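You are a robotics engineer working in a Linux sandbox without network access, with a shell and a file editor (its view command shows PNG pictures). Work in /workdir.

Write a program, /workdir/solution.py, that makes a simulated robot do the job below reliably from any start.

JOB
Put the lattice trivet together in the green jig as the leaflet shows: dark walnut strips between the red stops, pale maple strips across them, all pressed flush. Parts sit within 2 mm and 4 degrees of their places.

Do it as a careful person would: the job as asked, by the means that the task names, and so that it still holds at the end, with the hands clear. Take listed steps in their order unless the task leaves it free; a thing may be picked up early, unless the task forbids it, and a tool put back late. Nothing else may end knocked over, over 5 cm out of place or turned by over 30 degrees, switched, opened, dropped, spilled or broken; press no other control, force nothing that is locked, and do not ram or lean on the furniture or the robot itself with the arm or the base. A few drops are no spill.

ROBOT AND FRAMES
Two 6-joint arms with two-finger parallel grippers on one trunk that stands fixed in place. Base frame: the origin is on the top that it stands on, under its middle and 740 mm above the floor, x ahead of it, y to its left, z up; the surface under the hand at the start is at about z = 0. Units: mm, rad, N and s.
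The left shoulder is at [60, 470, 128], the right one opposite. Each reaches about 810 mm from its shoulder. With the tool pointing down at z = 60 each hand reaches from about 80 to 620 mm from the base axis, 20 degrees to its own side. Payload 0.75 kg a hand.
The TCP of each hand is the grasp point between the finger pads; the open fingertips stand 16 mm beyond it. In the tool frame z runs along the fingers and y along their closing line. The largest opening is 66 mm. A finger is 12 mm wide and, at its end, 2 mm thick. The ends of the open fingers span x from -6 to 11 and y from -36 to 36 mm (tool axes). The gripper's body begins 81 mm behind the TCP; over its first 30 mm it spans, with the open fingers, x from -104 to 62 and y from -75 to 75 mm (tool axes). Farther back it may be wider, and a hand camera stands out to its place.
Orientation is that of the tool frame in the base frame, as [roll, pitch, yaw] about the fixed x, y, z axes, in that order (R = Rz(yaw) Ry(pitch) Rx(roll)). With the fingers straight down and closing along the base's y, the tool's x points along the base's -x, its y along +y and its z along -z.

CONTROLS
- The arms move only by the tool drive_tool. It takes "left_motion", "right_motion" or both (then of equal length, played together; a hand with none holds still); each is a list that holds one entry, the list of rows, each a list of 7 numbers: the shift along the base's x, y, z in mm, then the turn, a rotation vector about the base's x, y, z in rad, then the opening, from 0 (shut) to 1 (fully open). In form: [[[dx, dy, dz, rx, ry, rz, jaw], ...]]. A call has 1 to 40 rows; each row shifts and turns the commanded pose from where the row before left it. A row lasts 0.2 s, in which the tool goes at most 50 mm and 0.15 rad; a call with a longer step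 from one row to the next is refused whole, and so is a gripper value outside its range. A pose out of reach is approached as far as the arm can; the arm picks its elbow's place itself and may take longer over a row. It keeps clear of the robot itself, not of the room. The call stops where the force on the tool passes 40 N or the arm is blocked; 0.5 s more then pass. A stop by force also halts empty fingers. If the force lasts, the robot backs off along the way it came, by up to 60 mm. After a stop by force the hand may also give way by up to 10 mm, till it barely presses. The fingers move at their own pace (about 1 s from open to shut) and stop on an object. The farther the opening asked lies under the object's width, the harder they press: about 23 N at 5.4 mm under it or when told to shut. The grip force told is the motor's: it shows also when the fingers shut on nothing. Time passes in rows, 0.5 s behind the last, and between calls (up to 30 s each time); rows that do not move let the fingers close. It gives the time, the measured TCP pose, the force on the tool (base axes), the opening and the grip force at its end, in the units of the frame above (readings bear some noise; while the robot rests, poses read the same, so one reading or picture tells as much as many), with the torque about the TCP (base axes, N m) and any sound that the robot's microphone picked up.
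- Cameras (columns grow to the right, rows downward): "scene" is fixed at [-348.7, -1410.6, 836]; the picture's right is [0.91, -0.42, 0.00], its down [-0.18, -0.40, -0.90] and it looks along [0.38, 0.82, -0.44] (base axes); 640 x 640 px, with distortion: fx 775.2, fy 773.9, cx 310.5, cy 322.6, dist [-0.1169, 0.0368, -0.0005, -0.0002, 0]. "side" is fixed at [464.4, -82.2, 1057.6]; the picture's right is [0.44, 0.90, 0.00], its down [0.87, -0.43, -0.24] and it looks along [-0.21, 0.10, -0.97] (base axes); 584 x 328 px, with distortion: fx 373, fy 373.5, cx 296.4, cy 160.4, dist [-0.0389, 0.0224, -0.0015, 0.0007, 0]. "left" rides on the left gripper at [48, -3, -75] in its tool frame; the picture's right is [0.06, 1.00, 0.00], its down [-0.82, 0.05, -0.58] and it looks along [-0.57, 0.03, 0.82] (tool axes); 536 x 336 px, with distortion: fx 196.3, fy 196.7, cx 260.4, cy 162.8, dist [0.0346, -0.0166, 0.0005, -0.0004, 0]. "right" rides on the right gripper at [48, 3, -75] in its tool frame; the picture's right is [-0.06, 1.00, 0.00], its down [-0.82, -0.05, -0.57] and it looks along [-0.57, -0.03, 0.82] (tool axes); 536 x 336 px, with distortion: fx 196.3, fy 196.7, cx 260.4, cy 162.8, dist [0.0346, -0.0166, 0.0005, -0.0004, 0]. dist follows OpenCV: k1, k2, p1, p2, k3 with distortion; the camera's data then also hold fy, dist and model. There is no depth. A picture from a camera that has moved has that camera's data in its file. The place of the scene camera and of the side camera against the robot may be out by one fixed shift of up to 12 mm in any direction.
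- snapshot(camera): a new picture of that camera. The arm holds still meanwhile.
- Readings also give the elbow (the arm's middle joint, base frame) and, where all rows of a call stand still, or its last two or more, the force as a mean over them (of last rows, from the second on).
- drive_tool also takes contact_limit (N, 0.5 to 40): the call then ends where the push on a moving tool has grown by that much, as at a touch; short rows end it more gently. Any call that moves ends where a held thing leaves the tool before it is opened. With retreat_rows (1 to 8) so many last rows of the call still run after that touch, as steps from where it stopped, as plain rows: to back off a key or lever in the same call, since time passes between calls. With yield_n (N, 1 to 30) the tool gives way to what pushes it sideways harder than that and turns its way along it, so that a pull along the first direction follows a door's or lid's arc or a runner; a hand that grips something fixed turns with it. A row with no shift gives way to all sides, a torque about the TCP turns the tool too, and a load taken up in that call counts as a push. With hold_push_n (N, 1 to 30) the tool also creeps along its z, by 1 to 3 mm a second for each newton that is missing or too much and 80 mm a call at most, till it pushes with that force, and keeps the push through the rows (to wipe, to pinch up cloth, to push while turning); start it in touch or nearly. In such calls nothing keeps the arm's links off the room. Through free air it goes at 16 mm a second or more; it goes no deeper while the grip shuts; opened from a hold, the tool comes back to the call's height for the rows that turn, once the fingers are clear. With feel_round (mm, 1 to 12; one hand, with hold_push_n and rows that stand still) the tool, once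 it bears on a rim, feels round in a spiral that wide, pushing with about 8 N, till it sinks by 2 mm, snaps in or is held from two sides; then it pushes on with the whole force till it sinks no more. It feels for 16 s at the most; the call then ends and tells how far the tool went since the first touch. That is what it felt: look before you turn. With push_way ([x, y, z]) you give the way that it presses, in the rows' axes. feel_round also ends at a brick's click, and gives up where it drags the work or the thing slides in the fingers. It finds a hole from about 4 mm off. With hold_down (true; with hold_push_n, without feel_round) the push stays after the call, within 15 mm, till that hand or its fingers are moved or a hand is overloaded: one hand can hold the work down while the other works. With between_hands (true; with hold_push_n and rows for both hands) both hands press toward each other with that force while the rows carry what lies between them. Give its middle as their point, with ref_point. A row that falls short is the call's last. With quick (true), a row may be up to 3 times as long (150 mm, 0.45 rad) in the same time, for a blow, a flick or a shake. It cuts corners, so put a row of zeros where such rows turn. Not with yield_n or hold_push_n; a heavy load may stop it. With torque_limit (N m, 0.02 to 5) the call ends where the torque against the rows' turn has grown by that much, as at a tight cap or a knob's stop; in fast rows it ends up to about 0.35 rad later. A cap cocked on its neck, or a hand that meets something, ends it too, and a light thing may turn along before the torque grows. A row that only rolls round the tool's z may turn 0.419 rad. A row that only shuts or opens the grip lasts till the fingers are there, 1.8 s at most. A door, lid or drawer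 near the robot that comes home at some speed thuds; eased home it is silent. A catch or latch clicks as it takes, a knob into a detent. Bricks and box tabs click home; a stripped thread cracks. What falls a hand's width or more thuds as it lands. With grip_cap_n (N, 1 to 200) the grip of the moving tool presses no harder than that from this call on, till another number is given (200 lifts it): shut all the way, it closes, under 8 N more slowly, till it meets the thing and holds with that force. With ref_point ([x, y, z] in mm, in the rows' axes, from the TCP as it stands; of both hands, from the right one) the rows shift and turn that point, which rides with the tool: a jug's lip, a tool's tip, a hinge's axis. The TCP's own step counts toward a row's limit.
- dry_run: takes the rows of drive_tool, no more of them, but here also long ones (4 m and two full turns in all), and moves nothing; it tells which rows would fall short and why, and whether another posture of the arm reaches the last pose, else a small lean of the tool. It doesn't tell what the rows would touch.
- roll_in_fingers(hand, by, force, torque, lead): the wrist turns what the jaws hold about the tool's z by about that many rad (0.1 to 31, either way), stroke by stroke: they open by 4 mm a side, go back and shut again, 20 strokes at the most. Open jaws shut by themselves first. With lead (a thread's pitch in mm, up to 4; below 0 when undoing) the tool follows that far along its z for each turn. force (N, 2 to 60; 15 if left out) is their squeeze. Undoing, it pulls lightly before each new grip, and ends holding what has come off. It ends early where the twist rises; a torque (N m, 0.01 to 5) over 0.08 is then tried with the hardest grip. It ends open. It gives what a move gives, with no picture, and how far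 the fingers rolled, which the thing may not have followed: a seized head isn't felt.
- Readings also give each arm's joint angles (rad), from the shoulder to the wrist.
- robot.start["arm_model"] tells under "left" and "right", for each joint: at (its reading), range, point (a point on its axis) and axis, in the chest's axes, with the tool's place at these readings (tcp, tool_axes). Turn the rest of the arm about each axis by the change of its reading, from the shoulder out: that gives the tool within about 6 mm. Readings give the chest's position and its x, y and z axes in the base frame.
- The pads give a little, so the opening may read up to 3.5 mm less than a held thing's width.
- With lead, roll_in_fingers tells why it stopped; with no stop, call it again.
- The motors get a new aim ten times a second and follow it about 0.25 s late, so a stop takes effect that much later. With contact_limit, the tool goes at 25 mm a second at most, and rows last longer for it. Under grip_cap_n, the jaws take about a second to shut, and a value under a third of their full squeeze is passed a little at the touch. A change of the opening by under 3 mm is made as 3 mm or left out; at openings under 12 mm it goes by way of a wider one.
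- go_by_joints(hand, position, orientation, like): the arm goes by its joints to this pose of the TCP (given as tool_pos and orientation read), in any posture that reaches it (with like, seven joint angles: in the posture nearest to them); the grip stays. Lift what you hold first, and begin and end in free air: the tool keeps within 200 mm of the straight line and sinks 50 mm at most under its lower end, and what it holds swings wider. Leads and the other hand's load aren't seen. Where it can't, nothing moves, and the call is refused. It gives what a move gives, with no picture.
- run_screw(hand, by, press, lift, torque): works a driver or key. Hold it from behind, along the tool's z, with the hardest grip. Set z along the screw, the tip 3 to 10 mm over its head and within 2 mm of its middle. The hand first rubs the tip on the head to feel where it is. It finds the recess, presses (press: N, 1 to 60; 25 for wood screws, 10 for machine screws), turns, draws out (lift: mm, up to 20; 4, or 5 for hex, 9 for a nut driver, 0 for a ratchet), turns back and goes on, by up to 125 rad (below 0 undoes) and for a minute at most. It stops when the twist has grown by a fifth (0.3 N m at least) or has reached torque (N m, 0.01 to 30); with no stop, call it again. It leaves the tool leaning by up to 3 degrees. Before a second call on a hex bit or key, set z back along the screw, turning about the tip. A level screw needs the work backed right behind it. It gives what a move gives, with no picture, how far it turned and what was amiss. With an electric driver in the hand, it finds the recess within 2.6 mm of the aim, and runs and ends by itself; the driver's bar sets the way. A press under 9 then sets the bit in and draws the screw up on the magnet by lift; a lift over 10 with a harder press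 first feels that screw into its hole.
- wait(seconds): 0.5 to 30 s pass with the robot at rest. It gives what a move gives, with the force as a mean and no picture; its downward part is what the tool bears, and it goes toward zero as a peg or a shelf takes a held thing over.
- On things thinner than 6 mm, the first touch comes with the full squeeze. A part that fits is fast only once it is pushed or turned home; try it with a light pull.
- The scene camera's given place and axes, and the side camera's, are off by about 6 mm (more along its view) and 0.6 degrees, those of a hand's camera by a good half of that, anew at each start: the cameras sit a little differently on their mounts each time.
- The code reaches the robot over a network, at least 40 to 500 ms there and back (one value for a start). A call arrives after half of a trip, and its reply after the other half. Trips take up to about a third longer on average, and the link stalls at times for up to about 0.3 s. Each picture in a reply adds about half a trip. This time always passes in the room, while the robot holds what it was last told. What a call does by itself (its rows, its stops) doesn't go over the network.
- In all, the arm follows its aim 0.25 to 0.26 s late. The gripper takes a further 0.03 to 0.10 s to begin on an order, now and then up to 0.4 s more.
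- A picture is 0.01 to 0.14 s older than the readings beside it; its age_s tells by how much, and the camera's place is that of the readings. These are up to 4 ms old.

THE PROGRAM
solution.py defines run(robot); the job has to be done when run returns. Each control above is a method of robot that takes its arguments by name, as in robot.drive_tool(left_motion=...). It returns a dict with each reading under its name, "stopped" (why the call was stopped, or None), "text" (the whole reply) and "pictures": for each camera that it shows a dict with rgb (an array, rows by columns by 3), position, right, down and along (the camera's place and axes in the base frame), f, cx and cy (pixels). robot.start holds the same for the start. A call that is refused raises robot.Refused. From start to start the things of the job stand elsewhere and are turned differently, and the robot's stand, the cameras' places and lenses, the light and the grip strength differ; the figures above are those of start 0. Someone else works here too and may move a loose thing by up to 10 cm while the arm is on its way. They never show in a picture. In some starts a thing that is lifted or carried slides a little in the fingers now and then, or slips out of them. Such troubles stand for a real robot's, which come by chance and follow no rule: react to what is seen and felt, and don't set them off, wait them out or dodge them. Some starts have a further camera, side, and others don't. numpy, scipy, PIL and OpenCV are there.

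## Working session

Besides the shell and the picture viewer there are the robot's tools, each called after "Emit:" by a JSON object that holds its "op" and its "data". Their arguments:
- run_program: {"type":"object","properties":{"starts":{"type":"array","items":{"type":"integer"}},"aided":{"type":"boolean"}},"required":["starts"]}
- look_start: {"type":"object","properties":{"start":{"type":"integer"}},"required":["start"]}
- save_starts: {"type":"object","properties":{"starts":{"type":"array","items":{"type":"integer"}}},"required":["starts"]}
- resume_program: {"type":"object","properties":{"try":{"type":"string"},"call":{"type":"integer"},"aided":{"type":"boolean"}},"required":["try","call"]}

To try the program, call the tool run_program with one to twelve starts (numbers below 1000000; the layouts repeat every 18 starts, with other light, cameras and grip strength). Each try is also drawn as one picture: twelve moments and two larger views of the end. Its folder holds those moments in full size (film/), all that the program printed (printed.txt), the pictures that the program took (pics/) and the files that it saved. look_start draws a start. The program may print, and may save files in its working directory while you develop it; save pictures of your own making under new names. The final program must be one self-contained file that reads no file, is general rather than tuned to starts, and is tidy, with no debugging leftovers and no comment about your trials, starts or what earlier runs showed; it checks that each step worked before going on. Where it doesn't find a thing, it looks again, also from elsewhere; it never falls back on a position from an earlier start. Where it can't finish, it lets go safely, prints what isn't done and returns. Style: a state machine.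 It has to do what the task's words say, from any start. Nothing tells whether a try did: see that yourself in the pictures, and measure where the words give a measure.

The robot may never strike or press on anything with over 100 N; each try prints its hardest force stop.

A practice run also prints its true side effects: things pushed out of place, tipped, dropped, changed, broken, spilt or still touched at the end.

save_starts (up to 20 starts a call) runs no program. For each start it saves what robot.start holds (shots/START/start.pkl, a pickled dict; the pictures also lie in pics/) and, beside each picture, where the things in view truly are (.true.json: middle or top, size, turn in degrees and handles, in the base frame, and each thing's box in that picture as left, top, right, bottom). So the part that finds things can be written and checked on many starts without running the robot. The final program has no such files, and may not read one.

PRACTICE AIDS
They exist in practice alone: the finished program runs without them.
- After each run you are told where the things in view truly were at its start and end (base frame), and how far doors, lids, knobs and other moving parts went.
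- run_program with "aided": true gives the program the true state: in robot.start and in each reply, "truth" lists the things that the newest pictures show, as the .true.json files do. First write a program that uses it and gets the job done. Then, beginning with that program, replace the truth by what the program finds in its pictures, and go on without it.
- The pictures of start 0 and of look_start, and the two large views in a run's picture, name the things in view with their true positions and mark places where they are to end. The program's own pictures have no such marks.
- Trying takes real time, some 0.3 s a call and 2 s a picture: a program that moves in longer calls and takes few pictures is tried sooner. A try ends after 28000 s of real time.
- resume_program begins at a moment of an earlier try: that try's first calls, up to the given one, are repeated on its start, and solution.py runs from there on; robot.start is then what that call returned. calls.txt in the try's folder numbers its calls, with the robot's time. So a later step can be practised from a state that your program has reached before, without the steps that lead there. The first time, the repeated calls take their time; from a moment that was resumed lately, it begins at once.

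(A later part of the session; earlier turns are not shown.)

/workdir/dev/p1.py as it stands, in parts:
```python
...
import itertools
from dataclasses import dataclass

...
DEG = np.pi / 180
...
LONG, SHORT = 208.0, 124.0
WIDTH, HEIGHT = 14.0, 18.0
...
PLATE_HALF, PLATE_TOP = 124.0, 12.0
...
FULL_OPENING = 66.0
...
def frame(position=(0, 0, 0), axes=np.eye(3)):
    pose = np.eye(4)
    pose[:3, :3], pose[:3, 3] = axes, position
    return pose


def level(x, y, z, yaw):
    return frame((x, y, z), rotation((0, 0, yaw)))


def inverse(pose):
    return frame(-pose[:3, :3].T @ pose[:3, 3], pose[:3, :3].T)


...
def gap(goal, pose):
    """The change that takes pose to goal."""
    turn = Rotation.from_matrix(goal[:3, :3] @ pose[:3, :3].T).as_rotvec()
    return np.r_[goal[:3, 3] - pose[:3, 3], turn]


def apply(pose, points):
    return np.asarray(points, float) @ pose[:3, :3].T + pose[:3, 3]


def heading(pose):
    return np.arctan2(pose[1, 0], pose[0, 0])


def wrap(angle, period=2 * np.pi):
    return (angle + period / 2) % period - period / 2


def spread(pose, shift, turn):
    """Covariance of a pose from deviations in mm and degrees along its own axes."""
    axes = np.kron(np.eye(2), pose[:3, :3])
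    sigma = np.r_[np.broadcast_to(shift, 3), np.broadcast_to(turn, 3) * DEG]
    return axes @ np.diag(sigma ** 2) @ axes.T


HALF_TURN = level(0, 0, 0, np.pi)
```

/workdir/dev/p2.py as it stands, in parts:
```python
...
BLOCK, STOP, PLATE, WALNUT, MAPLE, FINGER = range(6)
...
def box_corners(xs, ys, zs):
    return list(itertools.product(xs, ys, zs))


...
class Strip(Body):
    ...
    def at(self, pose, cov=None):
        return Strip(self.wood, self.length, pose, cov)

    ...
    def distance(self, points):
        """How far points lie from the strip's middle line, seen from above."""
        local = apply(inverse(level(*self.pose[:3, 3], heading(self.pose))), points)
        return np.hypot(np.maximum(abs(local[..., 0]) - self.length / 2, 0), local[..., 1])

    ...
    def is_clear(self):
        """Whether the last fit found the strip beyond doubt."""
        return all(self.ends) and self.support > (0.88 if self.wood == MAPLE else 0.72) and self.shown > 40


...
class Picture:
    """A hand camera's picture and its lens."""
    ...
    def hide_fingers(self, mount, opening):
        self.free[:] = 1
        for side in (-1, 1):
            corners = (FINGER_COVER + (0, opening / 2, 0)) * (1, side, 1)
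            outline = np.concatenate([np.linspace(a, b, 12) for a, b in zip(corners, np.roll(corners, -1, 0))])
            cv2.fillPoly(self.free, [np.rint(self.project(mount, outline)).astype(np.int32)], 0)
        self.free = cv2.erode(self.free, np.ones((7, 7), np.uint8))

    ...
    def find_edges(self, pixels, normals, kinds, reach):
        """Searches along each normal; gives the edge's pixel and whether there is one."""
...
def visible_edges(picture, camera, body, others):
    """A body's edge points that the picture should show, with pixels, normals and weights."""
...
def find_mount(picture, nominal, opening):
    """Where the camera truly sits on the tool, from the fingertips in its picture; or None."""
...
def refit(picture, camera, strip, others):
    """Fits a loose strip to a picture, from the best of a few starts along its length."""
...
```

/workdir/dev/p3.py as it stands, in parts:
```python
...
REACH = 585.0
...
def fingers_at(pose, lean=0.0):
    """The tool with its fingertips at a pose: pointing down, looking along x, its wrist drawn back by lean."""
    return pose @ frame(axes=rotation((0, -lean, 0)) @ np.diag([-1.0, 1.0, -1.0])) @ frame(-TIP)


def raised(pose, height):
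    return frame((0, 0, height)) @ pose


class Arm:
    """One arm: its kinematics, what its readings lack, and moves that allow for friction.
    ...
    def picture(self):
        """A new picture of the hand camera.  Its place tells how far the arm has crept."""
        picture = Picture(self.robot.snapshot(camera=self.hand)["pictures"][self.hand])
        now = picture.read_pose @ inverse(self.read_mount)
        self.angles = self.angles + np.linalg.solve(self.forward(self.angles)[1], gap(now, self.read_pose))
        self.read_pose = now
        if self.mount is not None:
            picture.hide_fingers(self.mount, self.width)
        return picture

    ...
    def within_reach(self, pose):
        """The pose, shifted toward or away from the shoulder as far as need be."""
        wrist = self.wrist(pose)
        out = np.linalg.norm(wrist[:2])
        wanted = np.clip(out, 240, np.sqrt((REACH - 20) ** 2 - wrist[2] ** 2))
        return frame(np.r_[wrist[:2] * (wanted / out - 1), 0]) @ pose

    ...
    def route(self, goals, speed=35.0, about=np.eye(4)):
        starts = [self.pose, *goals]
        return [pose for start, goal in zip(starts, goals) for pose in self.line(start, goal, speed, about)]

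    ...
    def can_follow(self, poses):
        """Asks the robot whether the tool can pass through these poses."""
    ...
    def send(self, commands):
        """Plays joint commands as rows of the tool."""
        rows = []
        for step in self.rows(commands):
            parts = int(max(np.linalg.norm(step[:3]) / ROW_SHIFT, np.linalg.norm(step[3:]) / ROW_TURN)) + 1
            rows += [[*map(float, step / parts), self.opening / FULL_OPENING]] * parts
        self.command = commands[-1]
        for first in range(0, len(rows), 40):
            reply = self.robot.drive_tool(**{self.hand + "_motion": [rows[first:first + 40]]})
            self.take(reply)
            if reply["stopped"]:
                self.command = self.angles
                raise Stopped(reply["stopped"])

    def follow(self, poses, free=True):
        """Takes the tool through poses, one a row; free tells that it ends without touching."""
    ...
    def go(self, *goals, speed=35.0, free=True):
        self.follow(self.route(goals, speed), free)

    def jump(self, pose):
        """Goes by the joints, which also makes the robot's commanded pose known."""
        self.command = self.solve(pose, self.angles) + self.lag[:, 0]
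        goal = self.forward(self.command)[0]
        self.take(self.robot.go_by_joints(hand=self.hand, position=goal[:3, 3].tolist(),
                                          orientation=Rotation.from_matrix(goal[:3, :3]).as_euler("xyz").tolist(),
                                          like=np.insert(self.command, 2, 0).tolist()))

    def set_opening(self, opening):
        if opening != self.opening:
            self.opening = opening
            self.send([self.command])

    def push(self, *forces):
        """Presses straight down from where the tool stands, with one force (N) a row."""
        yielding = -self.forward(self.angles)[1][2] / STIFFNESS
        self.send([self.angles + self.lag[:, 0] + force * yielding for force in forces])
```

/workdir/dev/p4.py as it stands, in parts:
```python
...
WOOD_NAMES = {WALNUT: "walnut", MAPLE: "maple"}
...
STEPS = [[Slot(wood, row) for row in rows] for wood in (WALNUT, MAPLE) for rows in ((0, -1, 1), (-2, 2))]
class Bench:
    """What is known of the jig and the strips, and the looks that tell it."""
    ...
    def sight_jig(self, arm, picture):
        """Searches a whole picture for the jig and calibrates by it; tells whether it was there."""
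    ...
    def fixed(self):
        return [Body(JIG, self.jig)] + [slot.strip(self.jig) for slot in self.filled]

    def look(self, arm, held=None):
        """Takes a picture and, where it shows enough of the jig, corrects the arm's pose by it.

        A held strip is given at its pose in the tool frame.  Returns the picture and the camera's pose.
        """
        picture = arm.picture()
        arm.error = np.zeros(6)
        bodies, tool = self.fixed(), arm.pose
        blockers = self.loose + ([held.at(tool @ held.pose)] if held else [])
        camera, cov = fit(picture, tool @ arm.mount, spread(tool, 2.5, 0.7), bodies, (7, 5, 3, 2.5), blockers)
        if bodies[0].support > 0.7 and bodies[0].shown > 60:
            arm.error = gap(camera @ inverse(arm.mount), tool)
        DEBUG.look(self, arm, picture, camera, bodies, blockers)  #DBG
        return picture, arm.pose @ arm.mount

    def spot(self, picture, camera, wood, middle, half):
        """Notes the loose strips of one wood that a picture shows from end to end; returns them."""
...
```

```bash
cd /workdir/dev; python - <<'E'
s=open('p4.py').read()
s=s.replace("bodies[0].shown > 60","bodies[0].shown > 120")
open('p4.py','w').write(s)
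E
cat > p5.py <<'E'


# ---------------------------------------------------------------- planning

CARRY_HEIGHT = 45.0
GRIP_OPENING = 28.0
# Grips as (distance from the strip's middle, lean, cost).  The first of each keeps both
# ends in the camera's view and puts the fingers between two crossing strips.
GRIPS = {LONG: [(63, 0, 0), (63, 10 * DEG, 1), (63, 20 * DEG, 2.5), (63, -12 * DEG, 2), (21, 0, 6)],
         SHORT: [(21, 0, 0), (21, 10 * DEG, 1), (21, 20 * DEG, 2.5), (21, -12 * DEG, 2), (-21, 0, 6)]}
GRIPPER_CORNERS = np.array(box_corners((-104, 70), (-75, 75), (-81,)))


@dataclass
class Move:
    """One arm takes a strip from start to goal; hold is the tool's pose in the strip's frame."""
    cost: float
    arm: Arm
    strip: Strip
    start: np.ndarray
    goal: np.ndarray
    hold: np.ndarray
    slot: Slot = None


def meets_leaflet(jig, tool):
    """Whether the gripper's body comes near the leaflet, which leans back behind the jig."""
    x, y, z = apply(inverse(jig) @ tool, GRIPPER_CORNERS).T
    return bool(((x > PLATE_HALF + 12 + 0.35 * z) & (abs(y) < 250)).any())


def effort(arm, tool, jig):
    """How awkward a low pose of the tool is for an arm; infinite where it won't do."""
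    stretch, twist = arm.stretch(raised(tool, CARRY_HEIGHT)), abs(arm.twist(tool)) / DEG
    out = np.linalg.norm(tool[:2, 3] - arm.shoulder[:2])
    if stretch > REACH or twist > 160 or out < 130 or meets_leaflet(jig, tool):
        return np.inf
    return max(0, stretch - 530) / 12 + max(0, twist - 90) / 25 + max(0, 220 - out) / 20


def moves(arms, strip, goal, jig, slot=None):
    """All ways in which one of the arms can take a strip to a goal."""
    start = level(*strip.pose[:3, 3], heading(strip.pose))
    found = []
    for arm, (along, lean, cost) in itertools.product(arms, GRIPS[strip.length]):
        hold = fingers_at(frame((-along, 0, -1)), lean)
        starts, goals = ([(effort(arm, pose @ hold, jig), pose) for pose in (end, end @ HALF_TURN)]
                         for end in (start, goal))
        for (first, a), (second, b) in itertools.product(starts, goals):
            if first + second < np.inf:
                found.append(Move(cost + first + 1.5 * second, arm, strip, a, b, hold, slot))
    return found


def carry_stages(move, jig):
    """The strip's poses on its way: up, away from the leaflet, across while it turns, and over its goal."""
    stages = []
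    for end in (move.start, move.goal):
        high = end.copy()
        high[2, 3] = CARRY_HEIGHT + HEIGHT / 2
        x = apply(inverse(jig), high[:3, 3])[0]
        excess = x + move.strip.length / 2 - PLATE_HALF + 8
        turns = abs(wrap(heading(move.start) - heading(move.goal))) > 20 * DEG
        back = frame(-excess * jig[:3, 0]) @ high
        stages.append([high, back] if excess > 0 and (turns or end is move.start) else [high])
    return stages[0] + stages[1][::-1]


# ---------------------------------------------------------------- the job

class State(Enum):
    CALIBRATE = auto()
    SURVEY = auto()
    PLAN = auto()
    GRIP = auto()
    CARRY = auto()
    SET_ASIDE = auto()
    SEAT = auto()
    PRESS = auto()
    CHECK = auto()
    INSPECT = auto()
    RECOVER = auto()
    GIVE_UP = auto()
    DONE = auto()


class Job:
    """The state machine.  Each state is a method that returns the next state."""

    def __init__(self, robot):
        self.robot = robot
        self.arms = [Arm(robot, "left"), Arm(robot, "right")]
        self.bench = Bench(self.arms)
        self.active = None
        self.move = None
        self.held = None
        self.views = []
        self.setbacks = 0

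    def run(self):
        state = State.CALIBRATE
        while state is not State.DONE:
            DEBUG.state(self, state)  #DBG
            try:
                state = getattr(self, state.name.lower())()
            except (Stopped, self.robot.Refused) as trouble:
                print(f"{state.name}: {trouble}")
                state = State.RECOVER if state is not State.RECOVER else State.DONE

    # -------- helpers

    def rest_pose(self, arm):
        return fingers_at(level(*(arm.shoulder[:2] + (220, -20 * arm.side)), 170, 0))

    def use(self, arm):
        """Makes room for an arm: the other one goes to its rest."""
        if self.active not in (None, arm):
            self.travel(self.active, self.rest_pose(self.active))
        self.active = arm

    def travel(self, arm, goal):
        """Takes an empty hand to a pose, keeping above everything on the bench."""
        start = arm.pose
        stages = [arm.within_reach(raised(pose, 85 - pose[2, 3])) for pose in (start, goal) if pose[2, 3] < 80]
        if start[2, 3] < 60:
            stages.insert(0, raised(start, 65 - start[2, 3]))
        arm.go(*stages, goal, speed=42)

    def view_pose(self, arm, point, height, yaw, lean):
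        """A pose of the tool whose camera has a point on the bench in view between the fingers."""
        back = (0.65 + 1.4 * lean) * (height + 15) * 0.7
        return arm.within_reach(fingers_at(level(*point[:2], height, yaw) @ frame((-back, 0, 0)), lean))

    def watch(self):
        """Looks at the held strip and the jig; returns the strip where it is now, or None."""
        arm, bench = self.move.arm, self.bench
        picture, camera = bench.look(arm, self.held)
        pose = arm.pose @ self.held.pose
        strip = refit(picture, camera, self.held.at(pose, spread(pose, (3, 0.7, 2), (1, 2.5, 1))),
                      bench.fixed() + bench.loose)
        DEBUG.show(picture, camera, [strip], "held")  #DBG
        if strip.support < 0.55:
            return None
        self.held = strip.at(inverse(arm.pose) @ strip.pose)
        return strip

    def bring(self, pose, speed=8.0, free=True):
        """Takes the held strip to a pose."""
        self.move.arm.go(pose @ inverse(self.held.pose), speed=speed, free=free)

    def let_go(self):
        arm = self.move.arm
        arm.push(0, 0)
        arm.set_opening(GRIP_OPENING)
        self.held = None
        arm.go(raised(arm.pose, 40), speed=12)

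    def open_slots(self):
        """The empty slots of the first step that isn't finished."""
        for step in STEPS:
            slots = [slot for slot in step if slot not in self.bench.filled]
            if slots:
                return slots
        return []

    def setback(self, text, state):
        print(text)
        self.setbacks += 1
        return state if self.setbacks < 6 else State.GIVE_UP

    # -------- states

    def calibrate(self):
        """Finds each camera's mount and the jig, and from views of the jig the joints' offsets."""
        bench = self.bench
        for arm in self.arms:
            picture = Picture(self.robot.start["pictures"][arm.hand])
            arm.mount = find_mount(picture, arm.read_mount, arm.width)
            picture.hide_fingers(arm.mount, arm.width)
            bench.sight_jig(arm, picture)
        for arm in self.arms:
            arm.jump(self.rest_pose(arm))
        for arm in self.arms[::-1]:
            self.use(arm)
            for yaw, height, lean in ((45, 150, -10), (90, 90, 0), (0, 70, 0), (50, 70, 10)):
                yaw = -arm.side * yaw * DEG
                middle = bench.jig[:3, 3] + (-20, 20 * arm.side, 0)
                self.travel(arm, self.view_pose(arm, middle, height, yaw, lean * DEG))
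                picture = arm.picture()
                seen = bench.sight_jig(arm, picture)
                DEBUG.note("calib", arm.hand, seen, arm.offsets / DEG, bench.jig[:3, 3], heading(bench.jig) / DEG)  #DBG
            for x, y in ((0, 230), (0, 380)):
                self.survey_at(arm, apply(bench.jig, (x, y * arm.side, 0)))
        return State.PLAN

    def survey_at(self, arm, point):
        self.use(arm)
        arm.set_opening(FULL_OPENING)
        self.travel(arm, self.view_pose(arm, point, 215, 0, -15 * DEG))
        picture, camera = self.bench.look(arm)
        for wood in (WALNUT, MAPLE):
            self.bench.spot(picture, camera, wood, point, 280)

    def survey(self):
        """Looks at the next place where a missing strip may lie."""
        if not self.views:
            if self.setback("A strip is missing; searching the bench.", State.SURVEY) is State.GIVE_UP:
                return State.GIVE_UP
            side = 1 if self.open_slots()[0].wood == WALNUT else -1
            self.views = [(x, y * side) for x, y in ((-70, 200), (-70, 300), (30, 300), (-70, 420), (30, 480), (-200, 0))]
        point = apply(self.bench.jig, (*self.views.pop(0), 0))
        self.survey_at(min(self.arms, key=lambda arm: np.linalg.norm(arm.shoulder - point)), point)
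        return State.PLAN

    def plan(self):
        """Chooses a strip, a slot and an arm, or else a place where the other arm can take over."""
        bench, slots = self.bench, self.open_slots()
        if not slots:
            return State.INSPECT
        strips = [s for s in bench.loose if (s.wood, s.length) == (slots[0].wood, slots[0].length)]
        direct = [move for strip, slot in itertools.product(strips, slots)
                  for move in moves(self.arms, strip, slot.strip(bench.jig).pose, bench.jig, slot)]
        options = direct
        if min((move.cost for move in direct), default=np.inf) > 7:
            options = direct + self.relays(strips, slots)
        for move in sorted(options, key=lambda move: move.cost + (move.arm is not self.active))[:12]:
            self.use(move.arm)
            tools = [pose @ move.hold for pose in (raised(move.start, CARRY_HEIGHT), move.start,
                                                   *carry_stages(move, bench.jig), move.goal)]
            if move.arm.can_follow(move.arm.route(tools, 60, inverse(move.hold))):
                self.move, self.views = move, []
                DEBUG.note("move", move.arm.hand, move.cost, str(move.slot), move.start[:3, 3], heading(move.start) / DEG, move.goal[:3, 3], heading(move.goal) / DEG, move.hold[:3, 3])  #DBG
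                return State.GRIP
        return State.SURVEY

    def relays(self, strips, slots):
        """Moves to a free place on the bench from which the strip can go straight into the jig."""
        bench, found = self.bench, []
        for strip in strips:
            places = [(x, y, 90) for x in (-160, -200) for y in (-60, 0, 60)]
            places += [(x, y, 0) for x in (-60, 0) for y in (-160, 160)]
            for x, y, yaw in places:
                parked = strip.at(bench.jig @ level(x, y, HEIGHT / 2 - PLATE_TOP, yaw * DEG))
                if any(other is not strip and other.distance(parked.line()).min() < 42 for other in bench.loose):
                    continue
                onward = min((move.cost for slot in slots for move in
                              moves(self.arms, parked, slot.strip(bench.jig).pose, bench.jig)), default=np.inf)
                if onward < np.inf:
                    for move in moves(self.arms, strip, parked.pose, bench.jig):
                        move.cost += onward + 7
                        found.append(move)
        return found

    def grip(self):
        """Looks at the strip from above and from close by, and takes it if it is still there."""
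        move, bench = self.move, self.bench
        arm, strip = move.arm, move.strip.at(move.start)
        bench.loose.remove(move.strip)
        arm.set_opening(FULL_OPENING)
        self.travel(arm, arm.within_reach(raised(strip.pose @ move.hold, 75)))
        for doubt in (5, 2.5, 2, 2):
            picture, camera = bench.look(arm)
            fitted = refit(picture, camera, strip.at(strip.pose, spread(strip.pose, (doubt, doubt, 2.5), (0.5, 0.8, 2))),
                           bench.fixed() + bench.loose)
            DEBUG.show(picture, camera, [fitted], "grip")  #DBG
            if not fitted.is_clear():
                bench.spot(picture, camera, strip.wood, strip.pose[:3, 3], 200)
                return self.setback("The strip is no longer where it was.", State.PLAN)
            strip = strip.at(level(*fitted.pose[:3, 3], heading(fitted.pose)))
            tool = strip.pose @ move.hold
            off = gap(tool, arm.pose)
            DEBUG.note("grip", fitted.pose[:3, 3], off * [1, 1, 1, 57, 57, 57])  #DBG
            if np.hypot(*off[:2]) < 4 and off[2] > -35:
                break
            arm.set_opening(GRIP_OPENING)
            arm.go(raised(tool, 22), speed=20)
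        arm.go(tool, speed=8)
        arm.set_opening(0)
        DEBUG.note("width", arm.width, gap(tool, arm.pose) * [1, 1, 1, 57, 57, 57])  #DBG
        if not WIDTH - 4 < arm.width < WIDTH + 2:
            self.let_go()
            bench.loose.append(strip)
            return self.setback("The fingers did not close on the strip.", State.PLAN)
        self.held = strip.at(inverse(move.hold))
        move.start = strip.pose
        return State.CARRY

    def carry(self):
        move = self.move
        arm, stages = move.arm, carry_stages(move, self.bench.jig)
        self.bring(stages[0], speed=15)
        if self.watch() is None:
            return self.setback("The strip is not in the hand.", State.RECOVER)
        tools = [pose @ inverse(self.held.pose) for pose in stages[1:]]
        arm.follow(arm.route(tools, 28, self.held.pose))
        return State.SEAT if move.slot else State.SET_ASIDE

    def set_aside(self):
        """Puts the strip down on the bench for the other arm."""
        goal = self.move.goal
        self.bring(raised(goal, 12), speed=15)
        if self.watch() is None:
            return self.setback("The strip is not in the hand.", State.RECOVER)
        self.bring(raised(goal, -2), speed=5, free=False)
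        self.bench.loose.append(self.held.at(goal))
        self.let_go()
        return State.PLAN

    def seat(self):
        """Lines the strip up over its slot by sight, lowers it, and looks whether it has gone in."""
        move = self.move
        arm, goal = move.arm, move.goal
        hover = 9 if move.slot.wood == WALNUT else 23
        self.bring(raised(goal, hover + 4), speed=15)
        for attempt in range(5):
            for _ in range(7):
                strip = self.watch()
                if strip is None:
                    return self.setback("The strip is not in the hand.", State.RECOVER)
                miss = strip.miss(raised(goal, hover))
                DEBUG.note("hover", miss.ravel())  #DBG
                if (abs(miss) < (0.9, 0.9, 5)).all():
                    break
                self.bring(raised(goal, hover))
            self.bring(raised(goal, -2), speed=5, free=False)
            strip = self.watch()
            miss = strip.miss(goal)
            DEBUG.note("down", miss.ravel(), "F", arm.force)  #DBG
            if move.slot.wood == MAPLE:
                for force in (3, 6, 10, 15, 20):
                    arm.push(force / 2, force, force, force)
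                    strip = self.watch()
                    miss = strip.miss(goal)
                    DEBUG.note("push", force, miss.ravel(), "F", arm.force)  #DBG
                    if miss[0, 2] < 1.2:
                        break
            if miss[0, 2] < 1.8 and miss[1, 2] < (1.8 if move.slot.wood == WALNUT else 9):
                self.let_go()
                return State.CHECK
            self.bring(raised(goal, hover))
        return State.GIVE_UP

    def check(self):
        move, bench = self.move, self.bench
        picture, camera = bench.look(move.arm, None)
        strip = refit(picture, camera, move.strip.at(move.goal, spread(move.goal, (2, 2, 3), (2, 2, 1))), bench.fixed())
        DEBUG.show(picture, camera, [strip], "check")  #DBG
        DEBUG.note("check", strip.miss(move.goal).ravel())  #DBG
        bench.filled.append(move.slot)
        self.setbacks = 0
        return State.PLAN

    def inspect(self):
        self.travel(self.active, self.rest_pose(self.active))
        return State.DONE

    def recover(self):
        return State.GIVE_UP

    def give_up(self):
        return State.DONE


def run(robot):
    Job(robot).run()
E
cat > dbg.py <<'E'


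class DEBUG:
    n = 0
    robot = None
    reply = None
    np.set_printoptions(precision=1, suppress=True, linewidth=220)

    def state(job, state):
        if DEBUG.robot is None:
            DEBUG.robot = job.robot
            for name in ("drive_tool", "snapshot"):
                def wrapped(_f=getattr(job.robot, name), _n=name, **k):
                    r = _f(**k); DEBUG.calls += 1
                    if _n == "snapshot": DEBUG.reply = r; DEBUG.n += 1
                    else:
                        DEBUG.time = r["time"]
                        for line in r["text"].split("\n"):
                            if "sound" in line or "heard" in line: print("      SOUND", line)
                    return r
                setattr(job.robot, name, wrapped)
        print(f"== {state.name} t={DEBUG.time} pic={DEBUG.n}")
    time = 0
    calls = 0

    def note(*a):
        print("  ", *[round(float(x), 1) if isinstance(x, (float, np.floating)) else x for x in a])

    def look(bench, arm, picture, camera, bodies, blockers):
        import pickle, copy
        DEBUG.bodies = bodies
        print("      look", DEBUG.n, arm.hand, "jig", bodies[0].shown, round(bodies[0].support, 2), "err", arm.error * [1, 1, 1, 57, 57, 57])

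    def show(picture, camera, strips, tag):
        import pickle, os
        truth = (DEBUG.reply or {}).get("truth") or []
        for s in strips:
            t = min((t for t in truth if "strip" in t["name"]), key=lambda t: np.linalg.norm(t["centre"] - s.pose[:3, 3]), default=None)
            print("      ", tag, WOOD_NAMES[s.wood], s.length, s.pose[:3, 3], round(heading(s.pose) / DEG, 1), "sup", round(s.support, 2), s.shown, [int(e) for e in s.ends],
                  "" if t is None else f"truth {t['size'][0]} {t['centre']} {t['yaw']} tilt {t.get('tilt')} {t.get('foot_top_z')}")
        im = cv2.resize(picture.rgb[:, :, ::-1].astype(np.uint8), None, fx=2, fy=2, interpolation=cv2.INTER_CUBIC)
        allb = [*DEBUG.bodies, *strips]
        for b in allb:
            i, px, n, w = visible_edges(picture, camera, b, allb)
            if not len(i): continue
            t, f = picture.find_edges(px, n, b.shape.kind[i], 2.5); ok = f & (np.linalg.norm(t - px, axis=1) < 1.3)
            for p, o in zip(px, ok): cv2.circle(im, tuple(np.rint((p + .5) * 2 - .5).astype(int)), 1, ((255, 80, 0) if b not in strips else (0, 255, 0)) if o else (0, 0, 255), -1)
        im = np.ascontiguousarray(im[::-1, ::-1]); cv2.putText(im, f"{DEBUG.n} {tag}", (10, 30), 0, 1, (0, 255, 255), 2)
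        cv2.imwrite(f"v{DEBUG.n:03d}{tag}.jpg", im, [1, 80])
E
sed -i 's/^from dataclasses import dataclass/from dataclasses import dataclass\nfrom enum import Enum, auto/' p1.py
cat > build.sh <<'E'
#!/bin/bash
cd /workdir/dev
if [ "$1" = final ]; then cat p1.py p2.py p3.py p4.py p5.py | grep -v '#DBG' > ../solution.py
else cat p1.py p2.py p3.py p4.py p5.py dbg.py > ../solution.py; fi
python -m py_compile ../solution.py && wc -l ../solution.py
E
chmod +x build.sh; ./build.sh
```

```text
1263 ../solution.py
```

Emit:
{"op": "run_program", "data": {"starts": [20,29], "aided": true}}

```text
start 20: the program crashed; ended at 103 s after 55 calls; force stops 0; side effects: trivet walnut1 is still touched; picture: runs/008_start20/film.png
truly, at the start (base frame, mm): long walnut strip middle [188.0, 138.0, 9.0], turned 10.0 degrees; long walnut strip middle [276.0, 240.0, 9.0], turned -5.0 degrees; long walnut strip middle [226.0, 282.0, 9.0], turned -1.0 degrees; short walnut strip middle [212.0, 198.0, 9.0], turned 1.0 degrees; short walnut strip middle [304.0, 324.0, 9.0], turned 11.0 degrees; long maple strip middle [143.0, -183.0, 9.0], turned -10.0 degrees; long maple strip middle [267.0, -279.0, 9.0], turned 0.0 degrees; long maple strip middle [208.0, -340.0, 9.0], turned 0.0 degrees; short maple strip middle [175.0, -237.0, 9.0], turned -6.0 degrees; short maple strip middle [340.0, -470.0, 9.0], turned -120.0 degrees; leaflet middle [517.0, 42.0, 133.0], turned -86.0 degrees; buffing cloth middle [290.0, 515.0, 21.0], its own corners [[301.0, 512.0, 1.0], [313.0, 589.0, 1.0], [217.0, 529.0, 1.0], [255.0, 395.0, 10.0]], 19% lying open
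truly, at the end (base frame, mm): long walnut strip middle [188.0, 138.0, 9.0], turned 10.0 degrees; long walnut strip middle [271.0, -20.0, 21.0], turned -90.0 degrees; long walnut strip middle [226.0, 282.0, 9.0], turned -1.0 degrees; short walnut strip middle [212.0, 198.0, 9.0], turned 1.0 degrees; short walnut strip middle [304.0, 324.0, 9.0], turned 11.0 degrees; long maple strip middle [143.0, -183.0, 9.0], turned -10.0 degrees; long maple strip middle [267.0, -279.0, 9.0], turned 0.0 degrees; long maple strip middle [208.0, -340.0, 9.0], turned 0.0 degrees; short maple strip middle [175.0, -237.0, 9.0], turned -6.0 degrees; short maple strip middle [340.0, -470.0, 9.0], turned -120.0 degrees; leaflet middle [517.0, 42.0, 133.0], turned -86.0 degrees; tread board middle [146.0, -736.0, 9.0], turned -1.0 degrees
243.0, 52.0] -5.0 tilt 0 [42.0, 61.0]
== SEAT t=82.5 pic=15
      look 16 left jig 298 0.96 err [ 0.4  0.6  0.5  0.1 -0.   0.1]
       held walnut 208.0 [271.5 -22.   35. ] -90.2 sup 0.86 159 [0, 1] truth 208.0 [270.0, -21.0, 36.0] -90.0 tilt 0 [27.0, 45.0]
   hover [ 1.2 -0.3  9.   1.1 -1.5  0.9]
      look 17 left jig 259 0.96 err [ 0.3  0.2  1.   0.  -0.   0.1]
       held walnut 208.0 [270.4 -21.7  30.5] -90.0 sup 0.83 160 [0, 1] truth 208.0 [269.0, -21.0, 28.0] -90.0 tilt 2 [15.0, 41.0]
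   hover [ 0.9 -1.6  4.8  0.7 -2.4 -3.9]
      look 18 left jig 247 0.96 err [ 1.   0.7  0.1  0.2 -0.   0. ]
       held walnut 208.0 [272.1 -21.8  28.6] -89.9 sup 0.61 155 [1, 1] truth 208.0 [271.0, -22.0, 26.0] -90.0 tilt 3 [12.0, 40.0]
   hover [ 1.  -0.1  1.1  1.  -0.5 -3.9]
      look 19 left jig 245 0.96 err [-0.2  0.9  0.1  0.3  0.   0.1]
       held walnut 208.0 [272.9 -22.1  28.9] -89.6 sup 0.6 159 [1, 1] truth 208.0 [272.0, -22.0, 27.0] -90.0 tilt 4 [12.0, 43.0]
   hover [ 1.3  0.1 -0.9  1.3  0.9 -1.2]
      look 20 left jig 246 0.96 err [ 0.   0.9  0.2  0.2 -0.   0. ]
       held walnut 208.0 [272.7 -22.3  28.3] -89.7 sup 0.61 158 [1, 1] truth 208.0 [272.0, -22.0, 28.0] -90.0 tilt 4 [12.0, 44.0]
   hover [ 1.5 -0.  -2.9  1.5  0.6 -0.5]
      look 21 left jig 248 0.97 err [ 0.2  0.6  0.   0.2 -0.   0. ]
       held walnut 208.0 [272.  -23.7  27. ] -90.0 sup 0.61 158 [0, 1] truth 208.0 [271.0, -19.0, 26.0] -90.0 tilt 3 [12.0, 41.0]
   hover [ 2.9 -0.  -0.6  2.9 -0.7 -5.4]
      look 22 left jig 253 0.94 err [ 0.4  0.4  0.8  0.1 -0.1  0. ]
       held walnut 208.0 [272.6 -23.5  30.6] -89.7 sup 0.58 161 [0, 1] truth 208.0 [271.0, -19.0, 29.0] -90.0 tilt 5 [12.0, 47.0]
   hover [ 2.7 -0.   0.3  2.7  0.4  0.9]
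      look 23 left jig 243 0.97 err [ 0.2  0.4  0.9  0.2 -0.2  0.1]
       held walnut 208.0 [271.6 -20.8  27.8] -90.0 sup 0.52 154 [0, 1] truth 208.0 [271.0, -20.0, 21.0] -90.0 tilt 3 [12.0, 31.0]
Traceback (most recent call last):
  File "solution.py", line 1214, in run
    Job(robot).run()
    ~~~~~~~~~~~~~~^^
  File "solution.py", line 954, in run
    state = getattr(self, state.name.lower())()
  File "solution.py", line 1176, in seat
    miss = strip.miss(goal)
           ^^^^^^^^^^
AttributeError: 'NoneType' object has no attribute 'miss'

start 29: the program ran to its end; ended at 82 s after 44 calls; force stops 0; side effects: trivet walnut2 is still touched; picture: runs/008_start29/film.png
truly, at the start (base frame, mm): long walnut strip middle [298.0, 96.0, 9.0], turned -173.0 degrees; long walnut strip middle [286.0, 191.0, 9.0], turned 178.0 degrees; long walnut strip middle [363.0, 234.0, 9.0], turned 177.0 degrees; short walnut strip middle [296.0, 146.0, 9.0], turned 4.0 degrees; short walnut strip middle [391.0, 315.0, 9.0], turned 17.0 degrees; long maple strip middle [321.0, -236.0, 9.0], turned 0.0 degrees; long maple strip middle [212.0, -336.0, 9.0], turned 1.0 degrees; long maple strip middle [267.0, -405.0, 9.0], turned -17.0 degrees; short maple strip middle [228.0, -277.0, 9.0], turned 5.0 degrees; short maple strip middle [408.0, -511.0, 9.0], turned 152.0 degrees; leaflet middle [567.0, -61.0, 133.0], turned -89.0 degrees; buffing cloth middle [340.0, 465.0, 21.0], its own corners [[351.0, 462.0, 1.0], [363.0, 539.0, 1.0], [267.0, 479.0, 1.0], [305.0, 345.0, 10.0]], 19% lying open
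truly, at the end (base frame, mm): long walnut strip middle [280.0, -69.0, 26.0], turned 90.0 degrees; long walnut strip middle [286.0, 191.0, 9.0], turned 178.0 degrees; long walnut strip middle [363.0, 234.0, 9.0], turned 177.0 degrees; short walnut strip middle [296.0, 146.0, 9.0], turned 4.0 degrees; short walnut strip middle [391.0, 315.0, 9.0], turned 17.0 degrees; long maple strip middle [321.0, -236.0, 9.0], turned 0.0 degrees; long maple strip middle [212.0, -336.0, 9.0], turned 1.0 degrees; long maple strip middle [267.0, -405.0, 9.0], turned -17.0 degrees; short maple strip middle [228.0, -277.0, 9.0], turned 5.0 degrees; short maple strip middle [408.0, -511.0, 9.0], turned 152.0 degrees; leaflet middle [567.0, -61.0, 133.0], turned -89.0 degrees; tread board middle [196.0, -786.0, 9.0], turned -1.0 degrees
[300.8  91.8   7.1] 6.3 sup 1.0 198 [1, 1] truth 208.0 [298.0, 96.0, 9.0] -173.0 tilt 0 [0.0, 18.0]
       spot walnut 208.0 [366.1 228.8   7.9] -3.2 sup 1.0 194 [1, 1] truth 208.0 [363.0, 234.0, 9.0] 177.0 tilt 0 [0.0, 18.0]
       spot walnut 208.0 [289.7 186.3   7.4] -2.2 sup 1.0 194 [1, 1] truth 208.0 [286.0, 191.0, 9.0] 178.0 tilt 0 [0.0, 18.0]
       spot walnut 124.0 [299.3 141.8   8.2] 4.0 sup 1.0 132 [1, 1] truth 124.0 [296.0, 146.0, 9.0] 4.0 tilt 0 [0.0, 18.0]
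      look 12 left jig 305 0.98 err [-2.1  0.6 -2.3  0.4  0.3  0. ]
       spot walnut 208.0 [365.9 229.6   8.7] -3.3 sup 1.0 194 [1, 1] truth 208.0 [363.0, 234.0, 9.0] 177.0 tilt 0 [0.0, 18.0]
       spot walnut 124.0 [393.8 310.5   8.2] 16.7 sup 1.0 120 [1, 1] truth 124.0 [391.0, 315.0, 9.0] 17.0 tilt 0 [0.0, 18.0]
== PLAN t=55.5 pic=12
   move left 1.0 long walnut strip in row -1 [300.8  91.8   7.1] 6.3 [280.6 -74.3  21. ] -90.2 [-62.9   0.   15.8]
== GRIP t=55.5 pic=12
      look 13 left jig 388 0.99 err [ 0.   0.4  0.3 -0.  -0.1 -0.1]
       grip walnut 208.0 [300.7  92.4   8.4] 6.4 sup 0.91 198 [1, 1] truth 208.0 [298.0, 96.0, 9.0] -173.0 tilt 0 [0.0, 18.0]
   grip [300.7  92.4   8.4] [ -1.6  -1.1 -73.2   0.2   0.2   0.5]
      look 14 left jig 107 0.98 err [0. 0. 0. 0. 0. 0.]
       grip walnut 208.0 [301.1  92.7   8.7] 6.6 sup 0.91 180 [1, 1] truth 208.0 [298.0, 96.0, 9.0] -173.0 tilt 0 [0.0, 18.0]
   grip [301.1  92.7   8.7] [ -1.2   3.  -22.6   0.3   0.1  -0.1]
   width 12.9 [ 0.6 -0.7 -0.  -0.3 -0.1 -0.4]
== CARRY t=68.0 pic=14
      look 15 left jig 160 0.99 err [ 0.8  0.8  0.2 -0.2  0.  -0.6]
       held walnut 208.0 [301.   91.5  49.9] 5.2 sup 1.0 154 [1, 1] truth 208.0 [297.0, 96.0, 51.0] -174.0 tilt 1 [41.0, 60.0]
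== SEAT t=76.4 pic=15
      look 16 left jig 260 0.92 err [-0.3 -1.3  0.2  0.1  0.3 -0.2]
       held walnut 208.0 [280.1 -74.1  37.6] -89.9 sup 0.82 156 [1, 1] truth 208.0 [279.0, -70.0, 36.0] 90.0 tilt 1 [26.0, 46.0]
   hover [-0.2 -1.   7.3 -0.2  0.1  7.8]
      look 17 left jig 255 0.92 err [-0.5 -0.3 -0.3  0.2  0.4 -0.2]
       held walnut 208.0 [280.8 -73.3  30.4] -90.0 sup 0.56 154 [0, 1] truth 208.0 [280.0, -69.0, 29.0] 90.0 tilt 1 [19.0, 40.0]
   hover [-1.  -0.1  3.2 -1.1  0.7 -2.3]
      look 18 left jig 247 0.93 err [-0.5 -1.  -0.5  0.2  0.4 -0.2]
       held walnut 208.0 [281.2 -74.1  27.5] -90.5 sup 0.55 154 [0, 1] truth 208.0 [280.0, -69.0, 26.0] 90.0 tilt 1 [16.0, 36.0]
The strip is not in the hand.
== RECOVER t=81.8 pic=18
== GIVE_UP t=81.8 pic=18
```

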